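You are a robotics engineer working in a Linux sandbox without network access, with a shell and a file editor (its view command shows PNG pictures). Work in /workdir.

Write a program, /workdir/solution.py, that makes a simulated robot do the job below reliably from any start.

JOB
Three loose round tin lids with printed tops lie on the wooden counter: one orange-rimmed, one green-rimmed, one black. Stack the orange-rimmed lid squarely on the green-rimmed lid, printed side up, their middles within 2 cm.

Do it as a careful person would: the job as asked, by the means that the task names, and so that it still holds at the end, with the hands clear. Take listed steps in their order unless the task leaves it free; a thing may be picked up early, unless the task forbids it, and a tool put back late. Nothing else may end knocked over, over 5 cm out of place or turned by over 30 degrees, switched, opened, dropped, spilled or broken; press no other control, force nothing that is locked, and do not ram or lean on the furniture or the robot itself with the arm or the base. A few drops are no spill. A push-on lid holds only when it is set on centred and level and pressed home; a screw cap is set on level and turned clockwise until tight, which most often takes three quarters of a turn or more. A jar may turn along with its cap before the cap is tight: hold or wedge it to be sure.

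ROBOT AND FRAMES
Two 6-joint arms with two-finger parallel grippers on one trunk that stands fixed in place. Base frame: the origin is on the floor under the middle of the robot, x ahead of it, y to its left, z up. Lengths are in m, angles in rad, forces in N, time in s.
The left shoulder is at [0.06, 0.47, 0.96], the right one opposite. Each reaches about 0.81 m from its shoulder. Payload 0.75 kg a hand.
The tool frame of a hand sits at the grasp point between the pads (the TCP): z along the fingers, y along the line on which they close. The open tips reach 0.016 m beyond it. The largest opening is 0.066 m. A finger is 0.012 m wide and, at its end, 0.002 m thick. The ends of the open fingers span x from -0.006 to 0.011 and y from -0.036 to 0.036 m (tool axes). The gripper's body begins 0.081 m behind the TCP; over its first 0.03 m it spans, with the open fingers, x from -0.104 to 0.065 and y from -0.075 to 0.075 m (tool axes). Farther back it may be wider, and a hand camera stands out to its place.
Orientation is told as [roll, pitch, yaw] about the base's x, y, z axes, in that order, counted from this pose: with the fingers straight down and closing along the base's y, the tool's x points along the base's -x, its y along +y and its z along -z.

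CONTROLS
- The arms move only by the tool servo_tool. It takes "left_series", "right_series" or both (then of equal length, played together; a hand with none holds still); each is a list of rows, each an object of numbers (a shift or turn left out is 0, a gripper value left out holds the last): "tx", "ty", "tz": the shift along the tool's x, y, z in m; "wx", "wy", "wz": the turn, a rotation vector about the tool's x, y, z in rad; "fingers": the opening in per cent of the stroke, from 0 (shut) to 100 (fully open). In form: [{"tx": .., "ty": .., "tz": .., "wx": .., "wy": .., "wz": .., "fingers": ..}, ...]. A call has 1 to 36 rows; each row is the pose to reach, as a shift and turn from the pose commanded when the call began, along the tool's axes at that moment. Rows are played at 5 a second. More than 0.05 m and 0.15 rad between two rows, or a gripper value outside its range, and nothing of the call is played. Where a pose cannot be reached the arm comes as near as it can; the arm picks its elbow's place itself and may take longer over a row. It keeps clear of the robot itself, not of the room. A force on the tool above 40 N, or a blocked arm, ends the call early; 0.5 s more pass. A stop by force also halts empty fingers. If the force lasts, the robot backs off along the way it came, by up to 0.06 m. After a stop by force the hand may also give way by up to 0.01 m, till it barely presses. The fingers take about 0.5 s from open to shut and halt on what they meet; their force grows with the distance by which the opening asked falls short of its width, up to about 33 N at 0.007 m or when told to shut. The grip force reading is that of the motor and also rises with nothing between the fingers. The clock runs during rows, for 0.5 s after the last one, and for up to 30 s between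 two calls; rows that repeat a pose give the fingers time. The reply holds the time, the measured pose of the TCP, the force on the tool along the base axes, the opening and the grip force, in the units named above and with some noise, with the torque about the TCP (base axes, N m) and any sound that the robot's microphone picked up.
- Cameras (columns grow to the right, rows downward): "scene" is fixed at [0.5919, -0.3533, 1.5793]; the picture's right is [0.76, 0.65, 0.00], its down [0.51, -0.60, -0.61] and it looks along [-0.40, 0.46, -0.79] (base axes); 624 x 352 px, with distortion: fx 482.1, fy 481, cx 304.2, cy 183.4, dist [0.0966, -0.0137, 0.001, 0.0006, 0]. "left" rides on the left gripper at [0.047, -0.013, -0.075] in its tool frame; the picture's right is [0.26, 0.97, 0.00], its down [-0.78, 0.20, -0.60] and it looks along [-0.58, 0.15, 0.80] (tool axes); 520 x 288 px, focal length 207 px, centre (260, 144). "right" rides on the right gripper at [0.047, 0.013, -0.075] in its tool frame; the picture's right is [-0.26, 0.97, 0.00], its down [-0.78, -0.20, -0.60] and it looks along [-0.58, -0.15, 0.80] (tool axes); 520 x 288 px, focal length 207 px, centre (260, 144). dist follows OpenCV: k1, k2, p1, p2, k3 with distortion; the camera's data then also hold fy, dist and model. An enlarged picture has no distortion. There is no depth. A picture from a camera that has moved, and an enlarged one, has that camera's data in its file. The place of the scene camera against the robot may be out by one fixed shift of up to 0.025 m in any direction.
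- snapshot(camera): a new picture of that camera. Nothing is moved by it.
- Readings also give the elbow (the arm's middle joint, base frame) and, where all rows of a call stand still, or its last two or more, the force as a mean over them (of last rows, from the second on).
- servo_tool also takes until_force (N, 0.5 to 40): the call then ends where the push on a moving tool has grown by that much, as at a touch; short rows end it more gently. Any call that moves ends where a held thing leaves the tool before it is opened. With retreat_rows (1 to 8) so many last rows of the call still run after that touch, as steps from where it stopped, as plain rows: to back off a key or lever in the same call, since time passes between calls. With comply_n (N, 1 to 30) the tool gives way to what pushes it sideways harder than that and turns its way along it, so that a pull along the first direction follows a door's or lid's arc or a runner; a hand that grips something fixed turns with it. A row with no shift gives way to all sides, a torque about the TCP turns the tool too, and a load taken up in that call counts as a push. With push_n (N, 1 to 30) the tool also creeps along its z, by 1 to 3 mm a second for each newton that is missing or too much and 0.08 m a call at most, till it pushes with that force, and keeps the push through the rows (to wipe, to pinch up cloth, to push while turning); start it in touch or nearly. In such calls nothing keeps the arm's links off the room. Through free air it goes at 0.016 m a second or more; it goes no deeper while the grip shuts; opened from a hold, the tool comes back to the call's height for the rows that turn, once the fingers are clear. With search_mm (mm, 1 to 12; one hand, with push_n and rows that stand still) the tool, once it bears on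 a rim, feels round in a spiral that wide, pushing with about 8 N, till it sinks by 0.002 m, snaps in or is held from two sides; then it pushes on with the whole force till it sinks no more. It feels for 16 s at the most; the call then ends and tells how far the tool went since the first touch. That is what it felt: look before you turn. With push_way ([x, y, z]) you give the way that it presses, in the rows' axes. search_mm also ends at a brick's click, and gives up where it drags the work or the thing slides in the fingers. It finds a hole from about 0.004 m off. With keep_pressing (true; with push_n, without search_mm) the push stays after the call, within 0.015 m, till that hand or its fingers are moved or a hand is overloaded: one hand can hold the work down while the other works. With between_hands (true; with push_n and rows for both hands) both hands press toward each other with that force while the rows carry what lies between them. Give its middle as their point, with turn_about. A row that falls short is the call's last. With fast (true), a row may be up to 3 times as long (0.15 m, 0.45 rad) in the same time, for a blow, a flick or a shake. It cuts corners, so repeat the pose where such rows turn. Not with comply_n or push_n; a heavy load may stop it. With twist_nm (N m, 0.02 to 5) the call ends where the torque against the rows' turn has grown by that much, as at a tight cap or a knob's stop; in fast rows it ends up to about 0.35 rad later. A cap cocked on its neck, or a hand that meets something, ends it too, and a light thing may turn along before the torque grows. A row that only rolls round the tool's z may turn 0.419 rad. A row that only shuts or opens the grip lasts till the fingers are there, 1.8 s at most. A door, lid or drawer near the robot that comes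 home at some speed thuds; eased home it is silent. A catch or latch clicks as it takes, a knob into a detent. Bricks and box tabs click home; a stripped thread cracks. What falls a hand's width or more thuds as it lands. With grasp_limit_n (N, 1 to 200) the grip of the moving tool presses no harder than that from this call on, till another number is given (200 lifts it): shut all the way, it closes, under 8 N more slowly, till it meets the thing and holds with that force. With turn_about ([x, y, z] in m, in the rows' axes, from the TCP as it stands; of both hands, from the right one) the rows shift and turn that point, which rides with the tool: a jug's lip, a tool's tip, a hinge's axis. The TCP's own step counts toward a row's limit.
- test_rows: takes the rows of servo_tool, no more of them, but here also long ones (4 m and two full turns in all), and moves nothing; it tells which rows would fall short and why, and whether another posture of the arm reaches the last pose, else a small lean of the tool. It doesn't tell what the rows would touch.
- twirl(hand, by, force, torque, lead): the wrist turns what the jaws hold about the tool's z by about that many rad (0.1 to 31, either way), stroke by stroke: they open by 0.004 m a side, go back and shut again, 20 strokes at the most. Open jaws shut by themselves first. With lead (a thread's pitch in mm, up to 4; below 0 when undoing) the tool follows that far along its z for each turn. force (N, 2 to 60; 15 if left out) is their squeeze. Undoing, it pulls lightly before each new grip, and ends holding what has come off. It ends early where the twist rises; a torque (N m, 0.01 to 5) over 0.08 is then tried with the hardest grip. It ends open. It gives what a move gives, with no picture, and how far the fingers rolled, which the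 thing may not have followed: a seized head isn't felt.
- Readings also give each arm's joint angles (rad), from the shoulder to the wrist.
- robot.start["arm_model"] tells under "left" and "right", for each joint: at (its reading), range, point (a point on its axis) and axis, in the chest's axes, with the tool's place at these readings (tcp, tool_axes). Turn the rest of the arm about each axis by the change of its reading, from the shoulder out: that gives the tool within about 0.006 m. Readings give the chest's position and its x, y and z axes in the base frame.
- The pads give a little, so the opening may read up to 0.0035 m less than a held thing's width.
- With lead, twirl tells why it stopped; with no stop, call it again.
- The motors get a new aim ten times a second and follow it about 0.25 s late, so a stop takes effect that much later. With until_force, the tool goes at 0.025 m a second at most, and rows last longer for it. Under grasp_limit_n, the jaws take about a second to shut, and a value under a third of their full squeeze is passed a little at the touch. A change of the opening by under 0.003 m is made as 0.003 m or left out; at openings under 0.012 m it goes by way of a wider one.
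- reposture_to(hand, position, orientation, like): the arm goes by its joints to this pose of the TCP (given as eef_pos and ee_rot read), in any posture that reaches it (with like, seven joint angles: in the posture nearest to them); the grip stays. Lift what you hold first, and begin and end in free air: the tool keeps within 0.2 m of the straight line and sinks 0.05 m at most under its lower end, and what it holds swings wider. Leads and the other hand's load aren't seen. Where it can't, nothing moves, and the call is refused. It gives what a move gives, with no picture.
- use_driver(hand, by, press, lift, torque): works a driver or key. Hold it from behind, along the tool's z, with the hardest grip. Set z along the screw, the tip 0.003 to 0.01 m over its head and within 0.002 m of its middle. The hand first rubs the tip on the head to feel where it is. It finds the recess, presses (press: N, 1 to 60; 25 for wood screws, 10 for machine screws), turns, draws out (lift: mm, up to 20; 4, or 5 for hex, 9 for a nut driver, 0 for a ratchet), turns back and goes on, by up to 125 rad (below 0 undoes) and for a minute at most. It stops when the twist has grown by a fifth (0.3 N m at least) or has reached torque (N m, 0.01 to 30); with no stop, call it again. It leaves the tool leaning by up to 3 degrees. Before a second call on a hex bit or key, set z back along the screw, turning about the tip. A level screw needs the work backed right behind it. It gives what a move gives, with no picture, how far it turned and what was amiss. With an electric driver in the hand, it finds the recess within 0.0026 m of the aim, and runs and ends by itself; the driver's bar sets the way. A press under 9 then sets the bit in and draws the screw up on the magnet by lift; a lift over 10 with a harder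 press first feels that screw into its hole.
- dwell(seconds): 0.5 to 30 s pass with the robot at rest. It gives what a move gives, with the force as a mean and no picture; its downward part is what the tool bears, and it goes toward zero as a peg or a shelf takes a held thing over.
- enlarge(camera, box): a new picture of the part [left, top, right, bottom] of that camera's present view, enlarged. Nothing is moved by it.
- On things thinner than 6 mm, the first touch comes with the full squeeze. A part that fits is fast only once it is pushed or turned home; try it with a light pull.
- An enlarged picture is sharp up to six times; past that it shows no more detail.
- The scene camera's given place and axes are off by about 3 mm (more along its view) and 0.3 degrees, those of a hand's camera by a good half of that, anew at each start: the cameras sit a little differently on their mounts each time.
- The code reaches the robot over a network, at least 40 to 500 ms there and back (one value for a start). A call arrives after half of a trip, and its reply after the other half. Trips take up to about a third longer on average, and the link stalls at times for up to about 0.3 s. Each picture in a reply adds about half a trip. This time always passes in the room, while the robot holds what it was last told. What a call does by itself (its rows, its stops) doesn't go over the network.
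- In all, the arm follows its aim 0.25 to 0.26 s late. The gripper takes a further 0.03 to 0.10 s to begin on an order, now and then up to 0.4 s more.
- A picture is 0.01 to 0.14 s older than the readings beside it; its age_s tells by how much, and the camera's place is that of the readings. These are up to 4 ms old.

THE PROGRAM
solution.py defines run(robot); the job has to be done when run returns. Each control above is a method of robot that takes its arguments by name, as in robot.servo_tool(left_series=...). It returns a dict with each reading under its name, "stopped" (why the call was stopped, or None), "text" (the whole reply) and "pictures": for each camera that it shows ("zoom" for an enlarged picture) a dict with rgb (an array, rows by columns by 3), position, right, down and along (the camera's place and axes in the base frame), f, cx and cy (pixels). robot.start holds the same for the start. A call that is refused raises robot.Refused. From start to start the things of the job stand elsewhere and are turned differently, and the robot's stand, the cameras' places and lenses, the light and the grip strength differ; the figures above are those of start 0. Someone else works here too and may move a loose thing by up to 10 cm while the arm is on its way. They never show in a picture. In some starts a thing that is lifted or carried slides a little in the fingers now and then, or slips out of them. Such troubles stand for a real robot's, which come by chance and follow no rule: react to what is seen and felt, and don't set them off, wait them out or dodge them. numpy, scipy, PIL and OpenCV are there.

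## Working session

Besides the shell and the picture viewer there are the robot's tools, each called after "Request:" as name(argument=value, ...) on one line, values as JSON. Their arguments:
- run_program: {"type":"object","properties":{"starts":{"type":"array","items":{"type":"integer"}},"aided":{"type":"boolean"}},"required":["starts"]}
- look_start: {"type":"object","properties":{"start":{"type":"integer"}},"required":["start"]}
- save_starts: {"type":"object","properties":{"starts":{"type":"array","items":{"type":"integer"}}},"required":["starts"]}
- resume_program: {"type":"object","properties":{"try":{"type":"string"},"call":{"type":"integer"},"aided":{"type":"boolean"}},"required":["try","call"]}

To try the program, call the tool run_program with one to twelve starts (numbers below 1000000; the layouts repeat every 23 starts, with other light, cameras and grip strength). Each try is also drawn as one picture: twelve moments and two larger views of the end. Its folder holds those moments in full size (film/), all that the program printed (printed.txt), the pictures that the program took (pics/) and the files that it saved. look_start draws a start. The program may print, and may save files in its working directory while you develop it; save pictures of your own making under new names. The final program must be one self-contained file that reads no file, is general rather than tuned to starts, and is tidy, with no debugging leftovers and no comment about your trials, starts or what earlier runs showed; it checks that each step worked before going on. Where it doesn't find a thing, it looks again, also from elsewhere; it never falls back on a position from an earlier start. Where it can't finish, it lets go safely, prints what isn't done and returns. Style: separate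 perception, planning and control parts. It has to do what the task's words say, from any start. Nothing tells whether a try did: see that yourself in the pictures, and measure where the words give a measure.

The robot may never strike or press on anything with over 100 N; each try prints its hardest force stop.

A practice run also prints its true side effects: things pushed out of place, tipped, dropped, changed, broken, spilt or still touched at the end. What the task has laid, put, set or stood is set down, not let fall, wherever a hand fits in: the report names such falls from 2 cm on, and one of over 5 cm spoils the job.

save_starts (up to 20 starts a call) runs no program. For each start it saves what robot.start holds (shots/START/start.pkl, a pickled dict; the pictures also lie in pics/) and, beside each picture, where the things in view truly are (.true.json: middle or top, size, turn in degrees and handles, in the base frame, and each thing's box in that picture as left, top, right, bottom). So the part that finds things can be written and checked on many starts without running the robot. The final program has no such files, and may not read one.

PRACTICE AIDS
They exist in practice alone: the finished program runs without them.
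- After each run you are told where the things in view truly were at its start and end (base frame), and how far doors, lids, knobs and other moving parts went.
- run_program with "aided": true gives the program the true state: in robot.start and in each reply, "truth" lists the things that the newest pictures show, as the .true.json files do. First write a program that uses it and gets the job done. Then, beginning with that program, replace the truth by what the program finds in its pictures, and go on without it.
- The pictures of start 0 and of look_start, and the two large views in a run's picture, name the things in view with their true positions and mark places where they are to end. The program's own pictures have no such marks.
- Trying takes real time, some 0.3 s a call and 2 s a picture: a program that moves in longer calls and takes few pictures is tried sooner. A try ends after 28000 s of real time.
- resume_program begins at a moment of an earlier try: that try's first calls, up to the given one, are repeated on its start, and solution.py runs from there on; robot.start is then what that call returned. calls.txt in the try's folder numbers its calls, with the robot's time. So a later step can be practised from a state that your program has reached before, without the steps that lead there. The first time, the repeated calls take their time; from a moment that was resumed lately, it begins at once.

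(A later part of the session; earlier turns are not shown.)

Request:
run_program(starts=[1024,1025,1026,1027,1028,1029,1030,1031,1032,1033,1034,1035], aided=false)

```text
start 1024: the program ran to its end; ended at 58 s after 41 calls; force stops 0; side effects: none; picture: runs/021_start1024/film.png
truly, at the start (base frame, m): tin lid middle [0.47, -0.061, 0.904], turned 0.0 degrees; tin lid middle [0.4, -0.141, 0.904], turned 0.0 degrees; tin lid middle [0.55, -0.181, 0.904], turned 0.0 degrees; heart sticker pack middle [0.49, -0.415, 0.909], turned 90.0 degrees; customer tray middle [0.49, -0.43, 0.91], turned 0.0 degrees; fish sticker pack middle [0.49, -0.515, 0.909], turned 90.0 degrees; card reader power switch middle [0.72, -0.26, 0.95], turned to 70.0 degrees (shut 0.0, open 70.0); card reader middle [0.72, -0.21, 0.917], turned 0.0 degrees; squishy toy middle [0.7, -0.041, 0.926]; gift card middle [0.73, -0.45, 0.9], turned 8.0 degrees
truly, at the end (base frame, m): tin lid middle [0.4, -0.139, 0.913], turned -1.0 degrees; tin lid middle [0.401, -0.141, 0.904], turned -1.0 degrees; tin lid middle [0.55, -0.181, 0.904], turned 0.0 degrees; heart sticker pack middle [0.49, -0.415, 0.909], turned 90.0 degrees; customer tray middle [0.49, -0.43, 0.91], turned 0.0 degrees; fish sticker pack middle [0.49, -0.515, 0.909], turned 90.0 degrees; card reader power switch middle [0.72, -0.26, 0.95], turned to 70.0 degrees (shut 0.0, open 70.0); card reader middle [0.72, -0.21, 0.917], turned 0.0 degrees; squishy toy middle [0.7, -0.041, 0.926]
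truly, parts that move: card reader power switch turns from 0 (shut) to 70 (open) degrees: 70 at the start, 70 to 70 on the way, 70 at the end
Done: the orange lid lies squarely on the green one.

start 1025: the program ran to its end; ended at 50 s after 36 calls; force stops 0; side effects: none; picture: runs/021_start1025/film.png
truly, at the start (base frame, m): tin lid middle [0.573, 0.07, 0.904], turned 0.0 degrees; tin lid middle [0.503, -0.01, 0.904], turned 0.0 degrees; heart sticker pack middle [0.54, -0.315, 0.909], turned 90.0 degrees; customer tray middle [0.54, -0.33, 0.91], turned 0.0 degrees; tin lid middle [0.653, -0.05, 0.904], turned 0.0 degrees; squishy toy middle [0.75, 0.059, 0.926]; fish sticker pack middle [0.54, -0.415, 0.909], turned 90.0 degrees
truly, at the end (base frame, m): tin lid middle [0.503, -0.01, 0.913], turned -10.0 degrees; tin lid middle [0.503, -0.01, 0.904], turned 0.0 degrees; tin lid middle [0.653, -0.05, 0.904], turned 0.0 degrees; squishy toy middle [0.75, 0.059, 0.926]; fish sticker pack middle [0.54, -0.415, 0.909], turned 90.0 degrees; customer tray middle [0.54, -0.33, 0.91], turned 0.0 degrees; heart sticker pack middle [0.54, -0.315, 0.909], turned 90.0 degrees; card reader middle [0.77, -0.11, 0.917], turned 0.0 degrees; card reader power switch middle [0.77, -0.16, 0.95], turned to 70.0 degrees (shut 0.0, open 70.0)
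truly, parts that move: card reader power switch turns from 0 (shut) to 70 (open) degrees: 70 at the start, 70 to 70 on the way, 70 at the end; rolls drawer slides from 0 (shut) to 475 (open) mm: 0 at the start, 0 to 0 on the way, 0 at the end
Done: the orange lid lies squarely on the green one.

start 1026: the program ran to its end; ended at 58 s after 39 calls; force stops 0; side effects: none; picture: runs/021_start1026/film.png
truly, at the start (base frame, m): tin lid middle [0.57, -0.103, 0.904], turned 0.0 degrees; tin lid middle [0.5, -0.183, 0.904], turned 0.0 degrees; heart sticker pack middle [0.59, -0.415, 0.909], turned 90.0 degrees; tin lid middle [0.65, -0.223, 0.904], turned 0.0 degrees
truly, at the end (base frame, m): tin lid middle [0.5, -0.183, 0.913], turned 5.0 degrees; tin lid middle [0.5, -0.183, 0.904], turned 0.0 degrees; tin lid middle [0.65, -0.223, 0.904], turned 0.0 degrees; heart sticker pack middle [0.59, -0.415, 0.909], turned 90.0 degrees; customer tray middle [0.59, -0.43, 0.91], turned 0.0 degrees; fish sticker pack middle [0.59, -0.515, 0.909], turned 90.0 degrees; card reader power switch middle [0.82, -0.26, 0.95], turned to 70.0 degrees (shut 0.0, open 70.0); card reader middle [0.82, -0.21, 0.917], turned 0.0 degrees; squishy toy middle [0.8, -0.041, 0.926]
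truly, parts that move: card reader power switch turns from 0 (shut) to 70 (open) degrees: 70 at the start, 70 to 70 on the way, 70 at the end
Done: the orange lid lies squarely on the green one.

start 1027: the program ran to its end; ended at 55 s after 39 calls; force stops 0; side effects: none; picture: runs/021_start1027/film.png
truly, at the start (base frame, m): tin lid middle [0.52, -0.073, 0.904], turned 0.0 degrees; tin lid middle [0.45, -0.153, 0.904], turned 0.0 degrees; heart sticker pack middle [0.54, -0.415, 0.909], turned 90.0 degrees; tin lid middle [0.6, -0.193, 0.904], turned 0.0 degrees; customer tray middle [0.54, -0.43, 0.91], turned 0.0 degrees; fish sticker pack middle [0.54, -0.515, 0.909], turned 90.0 degrees; card reader power switch middle [0.77, -0.26, 0.95], turned to 70.0 degrees (shut 0.0, open 70.0)
truly, at the end (base frame, m): tin lid middle [0.45, -0.153, 0.913], turned -2.0 degrees; tin lid middle [0.45, -0.153, 0.904], turned 0.0 degrees; tin lid middle [0.6, -0.193, 0.904], turned 0.0 degrees; heart sticker pack middle [0.54, -0.415, 0.909], turned 90.0 degrees; customer tray middle [0.54, -0.43, 0.91], turned 0.0 degrees; card reader power switch middle [0.77, -0.26, 0.95], turned to 70.0 degrees (shut 0.0, open 70.0); card reader middle [0.77, -0.21, 0.917], turned 0.0 degrees; squishy toy middle [0.75, -0.041, 0.926]
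truly, parts that move: card reader power switch turns from 0 (shut) to 70 (open) degrees: 70 at the start, 70 to 70 on the way, 70 at the end; rolls drawer slides from 0 (shut) to 475 (open) mm: 0 at the start, 0 to 0 on the way, 0 at the end
Done: the orange lid lies squarely on the green one.

start 1028: the program ran to its end; ended at 44 s after 37 calls; force stops 0; side effects: none; picture: runs/021_start1028/film.png
truly, at the start (base frame, m): tin lid middle [0.47, -0.057, 0.904], turned 0.0 degrees; tin lid middle [0.4, -0.137, 0.904], turned 0.0 degrees; tin lid middle [0.55, -0.177, 0.904], turned 0.0 degrees; heart sticker pack middle [0.49, -0.365, 0.909], turned 90.0 degrees; customer tray middle [0.49, -0.38, 0.91], turned 0.0 degrees; fish sticker pack middle [0.49, -0.465, 0.909], turned 90.0 degrees; card reader power switch middle [0.72, -0.21, 0.95], turned to 70.0 degrees (shut 0.0, open 70.0)
truly, at the end (base frame, m): tin lid middle [0.399, -0.137, 0.913], turned -1.0 degrees; tin lid middle [0.4, -0.137, 0.904], turned 0.0 degrees; tin lid middle [0.55, -0.177, 0.904], turned 0.0 degrees; heart sticker pack middle [0.49, -0.365, 0.909], turned 90.0 degrees; customer tray middle [0.49, -0.38, 0.91], turned 0.0 degrees; card reader power switch middle [0.72, -0.21, 0.95], turned to 70.0 degrees (shut 0.0, open 70.0); card reader middle [0.72, -0.16, 0.917], turned 0.0 degrees; squishy toy middle [0.7, 0.009, 0.926]
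truly, parts that move: card reader power switch turns from 0 (shut) to 70 (open) degrees: 70 at the start, 70 to 70 on the way, 70 at the end; rolls drawer slides from 0 (shut) to 475 (open) mm: 0 at the start, 0 to 0 on the way, 0 at the end
Done: the orange lid lies squarely on the green one.

start 1029: the program ran to its end; ended at 59 s after 39 calls; force stops 0; side effects: none; picture: runs/021_start1029/film.png
truly, at the start (base frame, m): tin lid middle [0.52, -0.046, 0.904], turned 0.0 degrees; tin lid middle [0.45, -0.126, 0.904], turned 0.0 degrees; heart sticker pack middle [0.54, -0.365, 0.909], turned 90.0 degrees; customer tray middle [0.54, -0.38, 0.91], turned 0.0 degrees; tin lid middle [0.6, -0.166, 0.904], turned 0.0 degrees; fish sticker pack middle [0.54, -0.465, 0.909], turned 90.0 degrees; card reader power switch middle [0.77, -0.21, 0.95], turned to 70.0 degrees (shut 0.0, open 70.0); card reader middle [0.77, -0.16, 0.917], turned 0.0 degrees
truly, at the end (base frame, m): tin lid middle [0.451, -0.126, 0.913], turned -2.0 degrees; tin lid middle [0.45, -0.126, 0.904], turned 0.0 degrees; tin lid middle [0.6, -0.166, 0.904], turned 0.0 degrees; heart sticker pack middle [0.54, -0.365, 0.909], turned 90.0 degrees; customer tray middle [0.54, -0.38, 0.91], turned 0.0 degrees; fish sticker pack middle [0.54, -0.465, 0.909], turned 90.0 degrees; card reader power switch middle [0.77, -0.21, 0.95], turned to 70.0 degrees (shut 0.0, open 70.0); card reader middle [0.77, -0.16, 0.917], turned 0.0 degrees; squishy toy middle [0.75, 0.009, 0.926]
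truly, parts that move: card reader power switch turns from 0 (shut) to 70 (open) degrees: 70 at the start, 70 to 70 on the way, 70 at the end; rolls drawer slides from 0 (shut) to 475 (open) mm: 0 at the start, 0 to 0 on the way, 0 at the end
Done: the orange lid lies squarely on the green one.

start 1030: the program ran to its end; ended at 63 s after 36 calls; force stops 0; side effects: none; picture: runs/021_start1030/film.png
truly, at the start (base frame, m): tin lid middle [0.52, -0.043, 0.904], turned 0.0 degrees; tin lid middle [0.45, -0.123, 0.904], turned 0.0 degrees; heart sticker pack middle [0.54, -0.365, 0.909], turned 90.0 degrees; customer tray middle [0.54, -0.38, 0.91], turned 0.0 degrees; tin lid middle [0.6, -0.163, 0.904], turned 0.0 degrees; fish sticker pack middle [0.54, -0.465, 0.909], turned 90.0 degrees; card reader power switch middle [0.77, -0.21, 0.95], turned to 70.0 degrees (shut 0.0, open 70.0); card reader middle [0.77, -0.16, 0.917], turned 0.0 degrees
truly, at the end (base frame, m): tin lid middle [0.45, -0.122, 0.913], turned -1.0 degrees; tin lid middle [0.451, -0.123, 0.904], turned 0.0 degrees; tin lid middle [0.6, -0.163, 0.904], turned 0.0 degrees; heart sticker pack middle [0.54, -0.365, 0.909], turned 90.0 degrees; customer tray middle [0.54, -0.38, 0.91], turned 0.0 degrees; fish sticker pack middle [0.54, -0.465, 0.909], turned 90.0 degrees; card reader power switch middle [0.77, -0.21, 0.95], turned to 70.0 degrees (shut 0.0, open 70.0); card reader middle [0.77, -0.16, 0.917], turned 0.0 degrees; squishy toy middle [0.75, 0.009, 0.926]
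truly, parts that move: card reader power switch turns from 0 (shut) to 70 (open) degrees: 70 at the start, 70 to 70 on the way, 70 at the end; rolls drawer slides from 0 (shut) to 475 (open) mm: 0 at the start, 0 to 0 on the way, 0 at the end
Done: the orange lid lies squarely on the green one.

start 1031: the program ran to its end; ended at 52 s after 37 calls; force stops 0; side effects: none; picture: runs/021_start1031/film.png
truly, at the start (base frame, m): tin lid middle [0.476, 0.009, 0.904], turned 45.0 degrees; tin lid middle [0.483, -0.097, 0.904], turned 45.0 degrees; tin lid middle [0.617, -0.019, 0.904], turned 45.0 degrees; squishy toy middle [0.594, 0.113, 0.926]
truly, at the end (base frame, m): tin lid middle [0.484, -0.097, 0.913], turned 37.0 degrees; tin lid middle [0.483, -0.097, 0.904], turned 45.0 degrees; tin lid middle [0.617, -0.019, 0.904], turned 45.0 degrees; squishy toy middle [0.594, 0.113, 0.926]; heart sticker pack middle [0.711, -0.301, 0.909], turned 135.0 degrees; customer tray middle [0.721, -0.311, 0.91], turned 45.0 degrees; card reader middle [0.728, 0.007, 0.917], turned 45.0 degrees; card reader power switch middle [0.764, -0.028, 0.95], turned to 70.0 degrees (shut 0.0, open 70.0); fish sticker pack middle [0.781, -0.371, 0.909], turned 135.0 degrees; quarter coin middle [0.684, 0.179, 0.905], turned -1.0 degrees
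truly, parts that move: card reader power switch turns from 0 (shut) to 70 (open) degrees: 70 at the start, 70 to 70 on the way, 70 at the end
Done: the orange lid lies squarely on the green one.

start 1032: the program ran to its end; ended at 48 s after 37 calls; force stops 0; side effects: none; picture: runs/021_start1032/film.png
truly, at the start (base frame, m): tin lid middle [0.52, 0.025, 0.904], turned 0.0 degrees; tin lid middle [0.45, -0.055, 0.904], turned 0.0 degrees; heart sticker pack middle [0.54, -0.315, 0.909], turned 90.0 degrees; customer tray middle [0.54, -0.33, 0.91], turned 0.0 degrees; tin lid middle [0.6, -0.095, 0.904], turned 0.0 degrees; fish sticker pack middle [0.54, -0.415, 0.909], turned 90.0 degrees
truly, at the end (base frame, m): tin lid middle [0.45, -0.055, 0.913], turned -9.0 degrees; tin lid middle [0.45, -0.055, 0.904], turned 0.0 degrees; tin lid middle [0.6, -0.095, 0.904], turned 0.0 degrees; fish sticker pack middle [0.54, -0.415, 0.909], turned 90.0 degrees; customer tray middle [0.54, -0.33, 0.91], turned 0.0 degrees; heart sticker pack middle [0.54, -0.315, 0.909], turned 90.0 degrees; squishy toy middle [0.75, 0.059, 0.926]; card reader middle [0.77, -0.11, 0.917], turned 0.0 degrees; card reader power switch middle [0.77, -0.16, 0.95], turned to 70.0 degrees (shut 0.0, open 70.0)
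truly, parts that move: card reader power switch turns from 0 (shut) to 70 (open) degrees: 70 at the start, 70 to 70 on the way, 70 at the end; rolls drawer slides from 0 (shut) to 475 (open) mm: 0 at the start, 0 to 0 on the way, 0 at the end
Done: the orange lid lies squarely on the green one.

start 1033: the program ran to its end; ended at 75 s after 40 calls; force stops 0; side effects: none; picture: runs/021_start1033/film.png
truly, at the start (base frame, m): tin lid middle [0.52, -0.109, 0.904], turned 0.0 degrees; tin lid middle [0.45, -0.189, 0.904], turned 0.0 degrees; heart sticker pack middle [0.54, -0.415, 0.909], turned 90.0 degrees; tin lid middle [0.6, -0.229, 0.904], turned 0.0 degrees; customer tray middle [0.54, -0.43, 0.91], turned 0.0 degrees; fish sticker pack middle [0.54, -0.515, 0.909], turned 90.0 degrees
truly, at the end (base frame, m): tin lid middle [0.45, -0.188, 0.913], turned -2.0 degrees; tin lid middle [0.45, -0.189, 0.904], turned 0.0 degrees; tin lid middle [0.6, -0.229, 0.904], turned 0.0 degrees; heart sticker pack middle [0.54, -0.415, 0.909], turned 90.0 degrees; customer tray middle [0.54, -0.43, 0.91], turned 0.0 degrees; fish sticker pack middle [0.54, -0.515, 0.909], turned 90.0 degrees; card reader middle [0.77, -0.21, 0.917], turned 0.0 degrees; squishy toy middle [0.75, -0.041, 0.926]
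truly, parts that move: card reader power switch turns from 0 (shut) to 70 (open) degrees: 70 at the start, 70 to 70 on the way, 70 at the end; rolls drawer slides from 0 (shut) to 475 (open) mm: 0 at the start, 0 to 0 on the way, 0 at the end
Done: the orange lid lies squarely on the green one.

start 1034: the program ran to its end; ended at 53 s after 38 calls; force stops 0; side effects: none; picture: runs/021_start1034/film.png
truly, at the start (base frame, m): tin lid middle [0.47, -0.061, 0.904], turned 0.0 degrees; tin lid middle [0.4, -0.141, 0.904], turned 0.0 degrees; heart sticker pack middle [0.49, -0.365, 0.909], turned 90.0 degrees; customer tray middle [0.49, -0.38, 0.91], turned 0.0 degrees; tin lid middle [0.55, -0.181, 0.904], turned 0.0 degrees; fish sticker pack middle [0.49, -0.465, 0.909], turned 90.0 degrees; squishy toy middle [0.7, 0.009, 0.926]
truly, at the end (base frame, m): tin lid middle [0.403, -0.14, 0.913], turned -1.0 degrees; tin lid middle [0.4, -0.141, 0.904], turned 0.0 degrees; tin lid middle [0.55, -0.181, 0.904], turned 0.0 degrees; heart sticker pack middle [0.49, -0.365, 0.909], turned 90.0 degrees; customer tray middle [0.49, -0.38, 0.91], turned 0.0 degrees; fish sticker pack middle [0.49, -0.465, 0.909], turned 90.0 degrees; card reader power switch middle [0.72, -0.21, 0.95], turned to 70.0 degrees (shut 0.0, open 70.0); card reader middle [0.72, -0.16, 0.917], turned 0.0 degrees; squishy toy middle [0.7, 0.009, 0.926]
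truly, parts that move: card reader power switch turns from 0 (shut) to 70 (open) degrees: 70 at the start, 70 to 70 on the way, 70 at the end; rolls drawer slides from 0 (shut) to 475 (open) mm: 0 at the start, 0 to 0 on the way, 0 at the end
Done: the orange lid lies squarely on the green one.

start 1035: the program ran to its end; ended at 56 s after 36 calls; force stops 0; side effects: none; picture: runs/021_start1035/film.png
truly, at the start (base frame, m): tin lid middle [0.47, -0.029, 0.904], turned 0.0 degrees; tin lid middle [0.4, -0.109, 0.904], turned 0.0 degrees; tin lid middle [0.55, -0.149, 0.904], turned 0.0 degrees; heart sticker pack middle [0.49, -0.365, 0.909], turned 90.0 degrees; customer tray middle [0.49, -0.38, 0.91], turned 0.0 degrees; fish sticker pack middle [0.49, -0.465, 0.909], turned 90.0 degrees; squishy toy middle [0.7, 0.009, 0.926]; card reader power switch middle [0.72, -0.21, 0.95], turned to 70.0 degrees (shut 0.0, open 70.0); card reader middle [0.72, -0.16, 0.917], turned 0.0 degrees
truly, at the end (base frame, m): tin lid middle [0.401, -0.11, 0.913], turned 7.0 degrees; tin lid middle [0.4, -0.109, 0.904], turned 0.0 degrees; tin lid middle [0.55, -0.149, 0.904], turned 0.0 degrees; heart sticker pack middle [0.49, -0.365, 0.909], turned 90.0 degrees; customer tray middle [0.49, -0.38, 0.91], turned 0.0 degrees; card reader middle [0.72, -0.16, 0.917], turned 0.0 degrees; squishy toy middle [0.7, 0.009, 0.926]
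truly, parts that move: card reader power switch turns from 0 (shut) to 70 (open) degrees: 70 at the start, 70 to 70 on the way, 70 at the end; rolls drawer slides from 0 (shut) to 475 (open) mm: 0 at the start, 0 to 0 on the way, 0 at the end
Done: the orange lid lies squarely on the green one.
```

Request:
run_program(starts=[1036,1037,1038,1039,1040,1041,1042,1043,1044,1045,1046,1047], aided=false)

```text
start 1036: the program ran to its end; ended at 59 s after 39 calls; force stops 0; side effects: none; picture: runs/022_start1036/film.png
truly, at the start (base frame, m): tin lid middle [0.52, 0.033, 0.904], turned 0.0 degrees; tin lid middle [0.45, -0.047, 0.904], turned 0.0 degrees; heart sticker pack middle [0.54, -0.315, 0.909], turned 90.0 degrees; customer tray middle [0.54, -0.33, 0.91], turned 0.0 degrees; tin lid middle [0.6, -0.087, 0.904], turned 0.0 degrees; fish sticker pack middle [0.54, -0.415, 0.909], turned 90.0 degrees
truly, at the end (base frame, m): tin lid middle [0.449, -0.047, 0.913], turned -10.0 degrees; tin lid middle [0.45, -0.047, 0.904], turned 0.0 degrees; tin lid middle [0.6, -0.087, 0.904], turned 0.0 degrees; fish sticker pack middle [0.54, -0.415, 0.909], turned 90.0 degrees; customer tray middle [0.54, -0.33, 0.91], turned 0.0 degrees; heart sticker pack middle [0.54, -0.315, 0.909], turned 90.0 degrees; squishy toy middle [0.75, 0.059, 0.926]; card reader middle [0.77, -0.11, 0.917], turned 0.0 degrees; card reader power switch middle [0.77, -0.16, 0.95], turned to 70.0 degrees (shut 0.0, open 70.0)
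truly, parts that move: card reader power switch turns from 0 (shut) to 70 (open) degrees: 70 at the start, 70 to 70 on the way, 70 at the end; rolls drawer slides from 0 (shut) to 475 (open) mm: 0 at the start, 0 to 0 on the way, 0 at the end
Done: the orange lid lies squarely on the green one.

start 1037: the program ran to its end; ended at 49 s after 38 calls; force stops 0; side effects: none; picture: runs/022_start1037/film.png
truly, at the start (base frame, m): tin lid middle [0.52, -0.11, 0.904], turned 0.0 degrees; tin lid middle [0.45, -0.19, 0.904], turned 0.0 degrees; heart sticker pack middle [0.54, -0.415, 0.909], turned 90.0 degrees; customer tray middle [0.54, -0.43, 0.91], turned 0.0 degrees; fish sticker pack middle [0.54, -0.515, 0.909], turned 90.0 degrees; tin lid middle [0.6, -0.23, 0.904], turned 0.0 degrees; card reader power switch middle [0.77, -0.26, 0.95], turned to 70.0 degrees (shut 0.0, open 70.0); gift card middle [0.78, -0.45, 0.9], turned 8.0 degrees; rolls drawer middle [0.644, -0.393, 0.735], slid to 0.0 (shut 0.0, open 0.475)
truly, at the end (base frame, m): tin lid middle [0.45, -0.19, 0.913], turned -2.0 degrees; tin lid middle [0.45, -0.19, 0.904], turned 0.0 degrees; tin lid middle [0.6, -0.23, 0.904], turned 0.0 degrees; heart sticker pack middle [0.54, -0.415, 0.909], turned 90.0 degrees; customer tray middle [0.54, -0.43, 0.91], turned 0.0 degrees; fish sticker pack middle [0.54, -0.515, 0.909], turned 90.0 degrees; card reader middle [0.77, -0.21, 0.917], turned 0.0 degrees; squishy toy middle [0.75, -0.041, 0.926]
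truly, parts that move: card reader power switch turns from 0 (shut) to 70 (open) degrees: 70 at the start, 70 to 70 on the way, 70 at the end; rolls drawer slides from 0 (shut) to 475 (open) mm: 0 at the start, 0 to 0 on the way, 0 at the end
Done: the orange lid lies squarely on the green one.

start 1038: the program ran to its end; ended at 54 s after 38 calls; force stops 0; side effects: none; picture: runs/022_start1038/film.png
truly, at the start (base frame, m): tin lid middle [0.52, -0.06, 0.904], turned 0.0 degrees; tin lid middle [0.45, -0.14, 0.904], turned 0.0 degrees; heart sticker pack middle [0.54, -0.365, 0.909], turned 90.0 degrees; customer tray middle [0.54, -0.38, 0.91], turned 0.0 degrees; tin lid middle [0.6, -0.18, 0.904], turned 0.0 degrees; fish sticker pack middle [0.54, -0.465, 0.909], turned 90.0 degrees
truly, at the end (base frame, m): tin lid middle [0.451, -0.14, 0.913], turned 0.0 degrees; tin lid middle [0.45, -0.14, 0.904], turned 0.0 degrees; tin lid middle [0.6, -0.18, 0.904], turned 0.0 degrees; heart sticker pack middle [0.54, -0.365, 0.909], turned 90.0 degrees; customer tray middle [0.54, -0.38, 0.91], turned 0.0 degrees; fish sticker pack middle [0.54, -0.465, 0.909], turned 90.0 degrees; card reader middle [0.77, -0.16, 0.917], turned 0.0 degrees; squishy toy middle [0.75, 0.009, 0.926]
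truly, parts that move: card reader power switch turns from 0 (shut) to 70 (open) degrees: 70 at the start, 70 to 70 on the way, 70 at the end; rolls drawer slides from 0 (shut) to 475 (open) mm: 0 at the start, 0 to 0 on the way, 0 at the end
Done: the orange lid lies squarely on the green one.

start 1039: the program ran to its end; ended at 52 s after 38 calls; force stops 0; side effects: none; picture: runs/022_start1039/film.png
truly, at the start (base frame, m): tin lid middle [0.52, -0.051, 0.904], turned 0.0 degrees; tin lid middle [0.45, -0.131, 0.904], turned 0.0 degrees; tin lid middle [0.6, -0.171, 0.904], turned 0.0 degrees; heart sticker pack middle [0.54, -0.365, 0.909], turned 90.0 degrees; customer tray middle [0.54, -0.38, 0.91], turned 0.0 degrees; fish sticker pack middle [0.54, -0.465, 0.909], turned 90.0 degrees
truly, at the end (base frame, m): tin lid middle [0.45, -0.132, 0.913], turned -1.0 degrees; tin lid middle [0.45, -0.131, 0.904], turned 0.0 degrees; tin lid middle [0.6, -0.171, 0.904], turned 0.0 degrees; heart sticker pack middle [0.54, -0.365, 0.909], turned 90.0 degrees; customer tray middle [0.54, -0.38, 0.91], turned 0.0 degrees; fish sticker pack middle [0.54, -0.465, 0.909], turned 90.0 degrees; card reader middle [0.77, -0.16, 0.917], turned 0.0 degrees; squishy toy middle [0.75, 0.009, 0.926]
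truly, parts that move: card reader power switch turns from 0 (shut) to 70 (open) degrees: 70 at the start, 70 to 70 on the way, 70 at the end; rolls drawer slides from 0 (shut) to 475 (open) mm: 0 at the start, 0 to 0 on the way, 0 at the end
Done: the orange lid lies squarely on the green one.

start 1040: the program ran to its end; ended at 55 s after 41 calls; force stops 0; side effects: none; picture: runs/022_start1040/film.png
truly, at the start (base frame, m): tin lid middle [0.53, 0.02, 0.904], turned 0.0 degrees; tin lid middle [0.46, -0.06, 0.904], turned 0.0 degrees; heart sticker pack middle [0.49, -0.365, 0.909], turned 90.0 degrees; customer tray middle [0.49, -0.38, 0.91], turned 0.0 degrees; tin lid middle [0.61, -0.1, 0.904], turned 0.0 degrees; fish sticker pack middle [0.49, -0.465, 0.909], turned 90.0 degrees; card reader power switch middle [0.72, -0.21, 0.95], turned to 70.0 degrees (shut 0.0, open 70.0); card reader middle [0.72, -0.16, 0.917], turned 0.0 degrees; squishy toy middle [0.7, 0.009, 0.926]
truly, at the end (base frame, m): tin lid middle [0.46, -0.061, 0.913], turned -9.0 degrees; tin lid middle [0.46, -0.06, 0.904], turned 0.0 degrees; tin lid middle [0.61, -0.1, 0.904], turned 0.0 degrees; squishy toy middle [0.7, 0.009, 0.926]; heart sticker pack middle [0.49, -0.365, 0.909], turned 90.0 degrees; customer tray middle [0.49, -0.38, 0.91], turned 0.0 degrees; fish sticker pack middle [0.49, -0.465, 0.909], turned 90.0 degrees; card reader middle [0.72, -0.16, 0.917], turned 0.0 degrees; card reader power switch middle [0.72, -0.21, 0.95], turned to 70.0 degrees (shut 0.0, open 70.0)
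truly, parts that move: card reader power switch turns from 0 (shut) to 70 (open) degrees: 70 at the start, 70 to 70 on the way, 70 at the end; rolls drawer slides from 0 (shut) to 475 (open) mm: 0 at the start, 0 to 0 on the way, 0 at the end
Done: the orange lid lies squarely on the green one.

start 1041: the program ran to its end; ended at 68 s after 37 calls; force stops 0; side effects: none; picture: runs/022_start1041/film.png
truly, at the start (base frame, m): tin lid middle [0.57, 0.057, 0.904], turned 0.0 degrees; tin lid middle [0.5, -0.023, 0.904], turned 0.0 degrees; tin lid middle [0.65, -0.063, 0.904], turned 0.0 degrees; heart sticker pack middle [0.59, -0.365, 0.909], turned 90.0 degrees
truly, at the end (base frame, m): tin lid middle [0.498, -0.025, 0.913], turned -10.0 degrees; tin lid middle [0.5, -0.023, 0.904], turned 0.0 degrees; tin lid middle [0.65, -0.063, 0.904], turned 0.0 degrees; squishy toy middle [0.8, 0.009, 0.926]; heart sticker pack middle [0.59, -0.365, 0.909], turned 90.0 degrees; customer tray middle [0.59, -0.38, 0.91], turned 0.0 degrees; fish sticker pack middle [0.59, -0.465, 0.909], turned 90.0 degrees; card reader middle [0.82, -0.16, 0.917], turned 0.0 degrees
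truly, parts that move: card reader power switch turns from 0 (shut) to 70 (open) degrees: 70 at the start, 70 to 70 on the way, 70 at the end; rolls drawer slides from 0 (shut) to 475 (open) mm: 0 at the start, 0 to 0 on the way, 0 at the end
Done: the orange lid lies squarely on the green one.

start 1042: the program ran to its end; ended at 57 s after 37 calls; force stops 0; side effects: none; picture: runs/022_start1042/film.png
truly, at the start (base frame, m): tin lid middle [0.52, -0.053, 0.904], turned 0.0 degrees; tin lid middle [0.45, -0.133, 0.904], turned 0.0 degrees; tin lid middle [0.6, -0.173, 0.904], turned 0.0 degrees; heart sticker pack middle [0.54, -0.365, 0.909], turned 90.0 degrees; customer tray middle [0.54, -0.38, 0.91], turned 0.0 degrees; fish sticker pack middle [0.54, -0.465, 0.909], turned 90.0 degrees
truly, at the end (base frame, m): tin lid middle [0.451, -0.134, 0.913], turned 5.0 degrees; tin lid middle [0.45, -0.133, 0.904], turned 0.0 degrees; tin lid middle [0.6, -0.173, 0.904], turned 0.0 degrees; heart sticker pack middle [0.54, -0.365, 0.909], turned 90.0 degrees; customer tray middle [0.54, -0.38, 0.91], turned 0.0 degrees; fish sticker pack middle [0.54, -0.465, 0.909], turned 90.0 degrees; card reader middle [0.77, -0.16, 0.917], turned 0.0 degrees; squishy toy middle [0.75, 0.009, 0.926]
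truly, parts that move: card reader power switch turns from 0 (shut) to 70 (open) degrees: 70 at the start, 70 to 70 on the way, 70 at the end; rolls drawer slides from 0 (shut) to 475 (open) mm: 0 at the start, 0 to 0 on the way, 0 at the end
Done: the orange lid lies squarely on the green one.

start 1043: the program ran to its end; ended at 65 s after 37 calls; force stops 0; side effects: none; picture: runs/022_start1043/film.png
truly, at the start (base frame, m): tin lid middle [0.52, 0.099, 0.904], turned 0.0 degrees; tin lid middle [0.45, 0.019, 0.904], turned 0.0 degrees; tin lid middle [0.6, -0.021, 0.904], turned 0.0 degrees; heart sticker pack middle [0.54, -0.315, 0.909], turned 90.0 degrees; customer tray middle [0.54, -0.33, 0.91], turned 0.0 degrees; fish sticker pack middle [0.54, -0.415, 0.909], turned 90.0 degrees
truly, at the end (base frame, m): tin lid middle [0.45, 0.019, 0.913], turned -11.0 degrees; tin lid middle [0.45, 0.019, 0.904], turned 0.0 degrees; tin lid middle [0.6, -0.021, 0.904], turned 0.0 degrees; fish sticker pack middle [0.54, -0.415, 0.909], turned 90.0 degrees; customer tray middle [0.54, -0.33, 0.91], turned 0.0 degrees; heart sticker pack middle [0.54, -0.315, 0.909], turned 90.0 degrees; squishy toy middle [0.75, 0.059, 0.926]; card reader middle [0.77, -0.11, 0.917], turned 0.0 degrees
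truly, parts that move: card reader power switch turns from 0 (shut) to 70 (open) degrees: 70 at the start, 70 to 70 on the way, 70 at the end; rolls drawer slides from 0 (shut) to 475 (open) mm: 0 at the start, 0 to 0 on the way, 0 at the end
Done: the orange lid lies squarely on the green one.

start 1044: the program ran to its end; ended at 47 s after 37 calls; force stops 0; side effects: none; picture: runs/022_start1044/film.png
truly, at the start (base frame, m): tin lid middle [0.374, 0.291, 0.904], turned 45.0 degrees; tin lid middle [0.381, 0.185, 0.904], turned 45.0 degrees; squishy toy middle [0.488, 0.502, 0.926]; tin lid middle [0.515, 0.262, 0.904], turned 45.0 degrees; card reader middle [0.622, 0.396, 0.917], turned 45.0 degrees
truly, at the end (base frame, m): tin lid middle [0.382, 0.184, 0.913], turned 24.0 degrees; tin lid middle [0.381, 0.185, 0.904], turned 45.0 degrees; tin lid middle [0.515, 0.262, 0.904], turned 45.0 degrees; squishy toy middle [0.488, 0.502, 0.926]; heart sticker pack middle [0.605, 0.088, 0.909], turned 135.0 degrees; card reader middle [0.622, 0.396, 0.917], turned 45.0 degrees; customer tray middle [0.615, 0.078, 0.91], turned 45.0 degrees; card reader power switch middle [0.658, 0.361, 0.95], turned to 70.0 degrees (shut 0.0, open 70.0); quarter coin middle [0.578, 0.568, 0.905], turned -1.0 degrees; fish sticker pack middle [0.675, 0.018, 0.909], turned 135.0 degrees
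truly, parts that move: card reader power switch turns from 0 (shut) to 70 (open) degrees: 70 at the start, 70 to 70 on the way, 70 at the end; rolls drawer slides from 0 (shut) to 475 (open) mm: 0 at the start, 0 to 0 on the way, 0 at the end
Done: the orange lid lies squarely on the green one.

start 1045: the program ran to its end; ended at 56 s after 37 calls; force stops 0; side effects: none; picture: runs/022_start1045/film.png
truly, at the start (base frame, m): tin lid middle [0.52, -0.104, 0.904], turned 0.0 degrees; tin lid middle [0.45, -0.184, 0.904], turned 0.0 degrees; tin lid middle [0.6, -0.224, 0.904], turned 0.0 degrees; heart sticker pack middle [0.54, -0.415, 0.909], turned 90.0 degrees; customer tray middle [0.54, -0.43, 0.91], turned 0.0 degrees
truly, at the end (base frame, m): tin lid middle [0.45, -0.183, 0.913], turned 4.0 degrees; tin lid middle [0.45, -0.184, 0.904], turned 0.0 degrees; tin lid middle [0.6, -0.224, 0.904], turned 0.0 degrees; heart sticker pack middle [0.54, -0.415, 0.909], turned 90.0 degrees; customer tray middle [0.54, -0.43, 0.91], turned 0.0 degrees; fish sticker pack middle [0.54, -0.515, 0.909], turned 90.0 degrees; card reader power switch middle [0.77, -0.26, 0.95], turned to 70.0 degrees (shut 0.0, open 70.0); card reader middle [0.77, -0.21, 0.917], turned 0.0 degrees; squishy toy middle [0.75, -0.041, 0.926]
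truly, parts that move: card reader power switch turns from 0 (shut) to 70 (open) degrees: 70 at the start, 70 to 70 on the way, 70 at the end; rolls drawer slides from 0 (shut) to 475 (open) mm: 0 at the start, 0 to 0 on the way, 0 at the end
Done: the orange lid lies squarely on the green one.

start 1046: the program ran to its end; ended at 56 s after 37 calls; force stops 0; side effects: none; picture: runs/022_start1046/film.png
truly, at the start (base frame, m): tin lid middle [0.47, -0.07, 0.904], turned 0.0 degrees; tin lid middle [0.4, -0.15, 0.904], turned 0.0 degrees; tin lid middle [0.55, -0.19, 0.904], turned 0.0 degrees; heart sticker pack middle [0.49, -0.415, 0.909], turned 90.0 degrees; customer tray middle [0.49, -0.43, 0.91], turned 0.0 degrees; fish sticker pack middle [0.49, -0.515, 0.909], turned 90.0 degrees; card reader power switch middle [0.72, -0.26, 0.95], turned to 70.0 degrees (shut 0.0, open 70.0); card reader middle [0.72, -0.21, 0.917], turned 0.0 degrees; squishy toy middle [0.7, -0.041, 0.926]; rolls drawer middle [0.594, -0.393, 0.735], slid to 0.0 (shut 0.0, open 0.475)
truly, at the end (base frame, m): tin lid middle [0.4, -0.15, 0.913], turned 7.0 degrees; tin lid middle [0.4, -0.15, 0.904], turned 0.0 degrees; tin lid middle [0.55, -0.19, 0.904], turned 0.0 degrees; heart sticker pack middle [0.49, -0.415, 0.909], turned 90.0 degrees; customer tray middle [0.49, -0.43, 0.91], turned 0.0 degrees; fish sticker pack middle [0.49, -0.515, 0.909], turned 90.0 degrees; card reader middle [0.72, -0.21, 0.917], turned 0.0 degrees; squishy toy middle [0.7, -0.041, 0.926]
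truly, parts that move: card reader power switch turns from 0 (shut) to 70 (open) degrees: 70 at the start, 70 to 70 on the way, 70 at the end; rolls drawer slides from 0 (shut) to 475 (open) mm: 0 at the start, 0 to 0 on the way, 0 at the end
Done: the orange lid lies squarely on the green one.

start 1047: the program ran to its end; ended at 66 s after 38 calls; force stops 0; side effects: none; picture: runs/022_start1047/film.png
truly, at the start (base frame, m): tin lid middle [0.47, -0.061, 0.904], turned 0.0 degrees; tin lid middle [0.4, -0.141, 0.904], turned 0.0 degrees; heart sticker pack middle [0.49, -0.415, 0.909], turned 90.0 degrees; customer tray middle [0.49, -0.43, 0.91], turned 0.0 degrees; tin lid middle [0.55, -0.181, 0.904], turned 0.0 degrees; fish sticker pack middle [0.49, -0.515, 0.909], turned 90.0 degrees; card reader power switch middle [0.72, -0.26, 0.95], turned to 70.0 degrees (shut 0.0, open 70.0); card reader middle [0.72, -0.21, 0.917], turned 0.0 degrees; squishy toy middle [0.7, -0.041, 0.926]
truly, at the end (base frame, m): tin lid middle [0.4, -0.14, 0.913], turned -1.0 degrees; tin lid middle [0.4, -0.141, 0.904], turned 0.0 degrees; tin lid middle [0.55, -0.181, 0.904], turned 0.0 degrees; customer tray middle [0.49, -0.43, 0.91], turned 0.0 degrees; card reader middle [0.72, -0.21, 0.917], turned 0.0 degrees; squishy toy middle [0.7, -0.041, 0.926]
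truly, parts that move: card reader power switch turns from 0 (shut) to 70 (open) degrees: 70 at the start, 70 to 70 on the way, 70 at the end; rolls drawer slides from 0 (shut) to 475 (open) mm: 0 at the start, 0 to 0 on the way, 0 at the end
Done: the orange lid lies squarely on the green one.
```

View /workdir/runs/021_start1034/film.png

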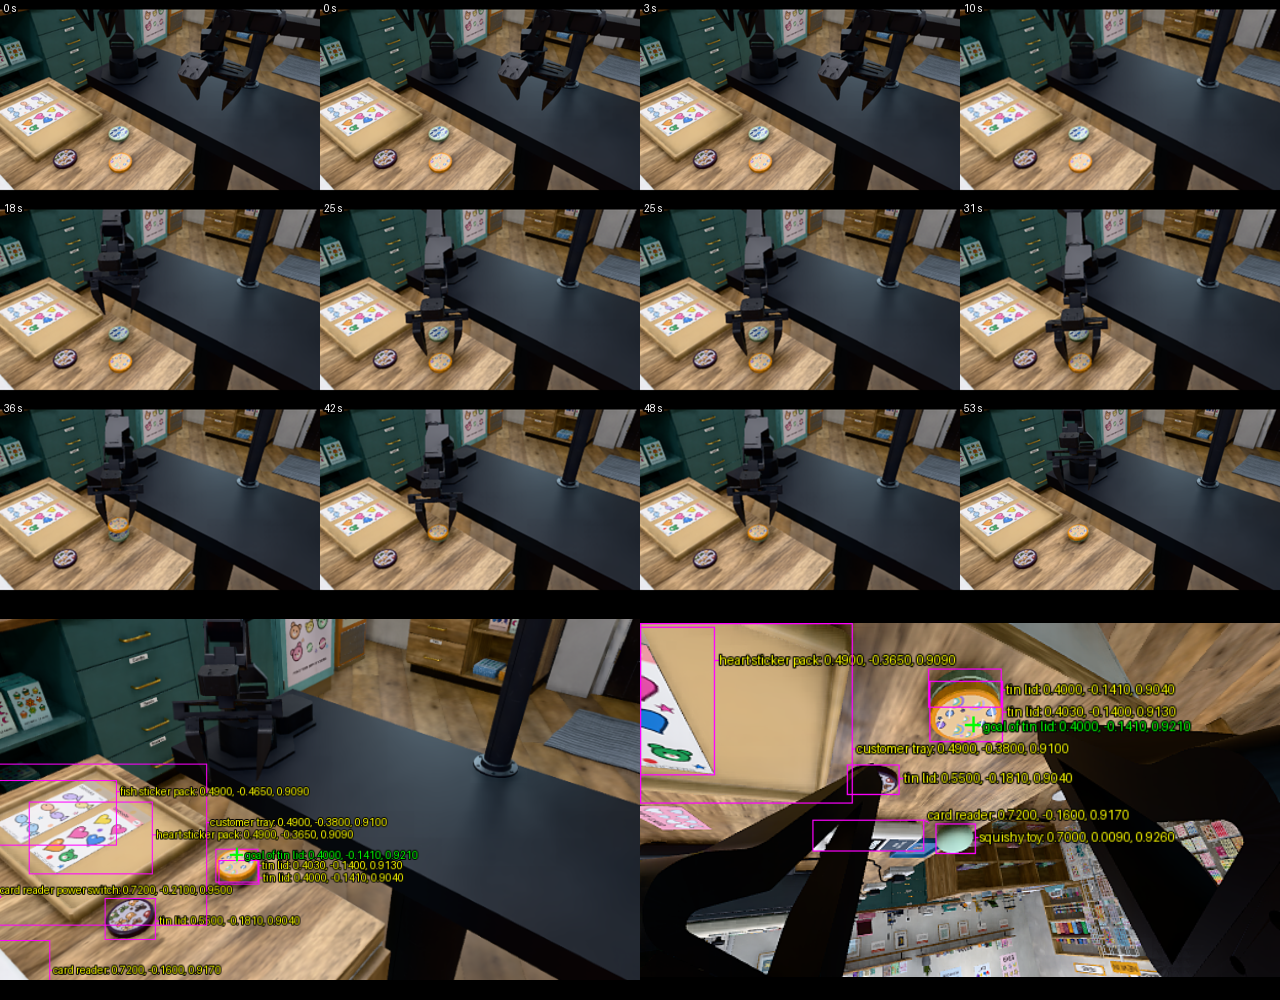

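```bash
cd /workdir; for d in runs/021_* runs/022_*; do cmp -s $d/solution.py solution.py || echo "differs $d"; done; cat runs/021_*/printed.txt runs/022_*/printed.txt | sort | uniq -c; grep -ilE "thud|left the tool|stopped" runs/021_*/calls.txt runs/022_*/calls.txt | wc -l; grep -n "#" solution.py | grep -v -- "-----" | cut -c1-150
```

```text
     24 Done: the orange lid lies squarely on the green one.
0
17:# Geometry
31:# Outline of a fingertip as the hand camera sees it (tool axes, y counted from the pad's face).
34:# Midway between those corners of the two fingertips that are lowest when the hand leans outward.
83:    top: np.ndarray         # middle of the printed face
84:    normal: np.ndarray      # out of the printed face
85:    support: float = 0.0    # share of its visible contours that the picture confirms
113:# Perception
116:# The channels that step outward, with signed weights: at the edge of the print, of the top, of the whole lid.
119:# How far from the model's contours edges are sought, round by round.
122:LEAST_SUPPORT = {"orange": 0.6, "green": 0.65}     # gloss hides more of the orange lid's contours
129:    pose: Pose              # columns of its rotation: right, down, along
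277:    # On the far side the top's edge is also the outline, and counts once.
281:    visible[outline] &= foot & (colour == "green")      # an orange foot is lost in its own shadow
294:    if colour == "orange":      # gloss may wash out much of a rim, and reflections may tint it
383:                # A strong edge next to a faint one may have drawn the model askew, or made it too large.
390:            if colour == "green" or shows_print(view, lid):     # the green lid's print may be covered
474:            if lid and np.linalg.norm(lid.top - guess.top) > 0.02:      # the close-up may have cut it off
534:# Planning
537:TIP_HEIGHT = 0.002      # of the fingertips over the lid's underside
538:TIP_SETBACK = 0.003     # of the fingertips short of the lid's middle
539:CARRY_GAP = 0.020       # between the carried lid and the top of a lying one
545:CHANGE_OF_ARMS = 0.15   # its cost, as that of so much more lean
689:# Control
696:# Stations on the way to the lid: standoff (back, up), and the miss allowed there (ahead, left, up).
699:# Stations over the green lid: the gap, the sideways miss allowed there, and the speed.
720:        self.aim = self.joints      # the joint angles last commanded
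721:        self.ways = np.zeros(6)     # the way in which each joint last turned
796:        self.failures = []                  # side, heading and the lid's place of each pick that failed
797:        self.lids = {}                      # where each lid was last seen lying, by colour
799:        self.side = self.grip = None        # of the working hand
800:        self.held = None                    # the orange lid in the tool's axes, while it is held
801:        self.low = False                    # whether the working hand is down among the lids
832:    # Looking
885:    # Choosing
908:    # Picking up
942:            if held_up > 0.02:      # more than friction explains: a finger rests on something
967:    # Setting down
```

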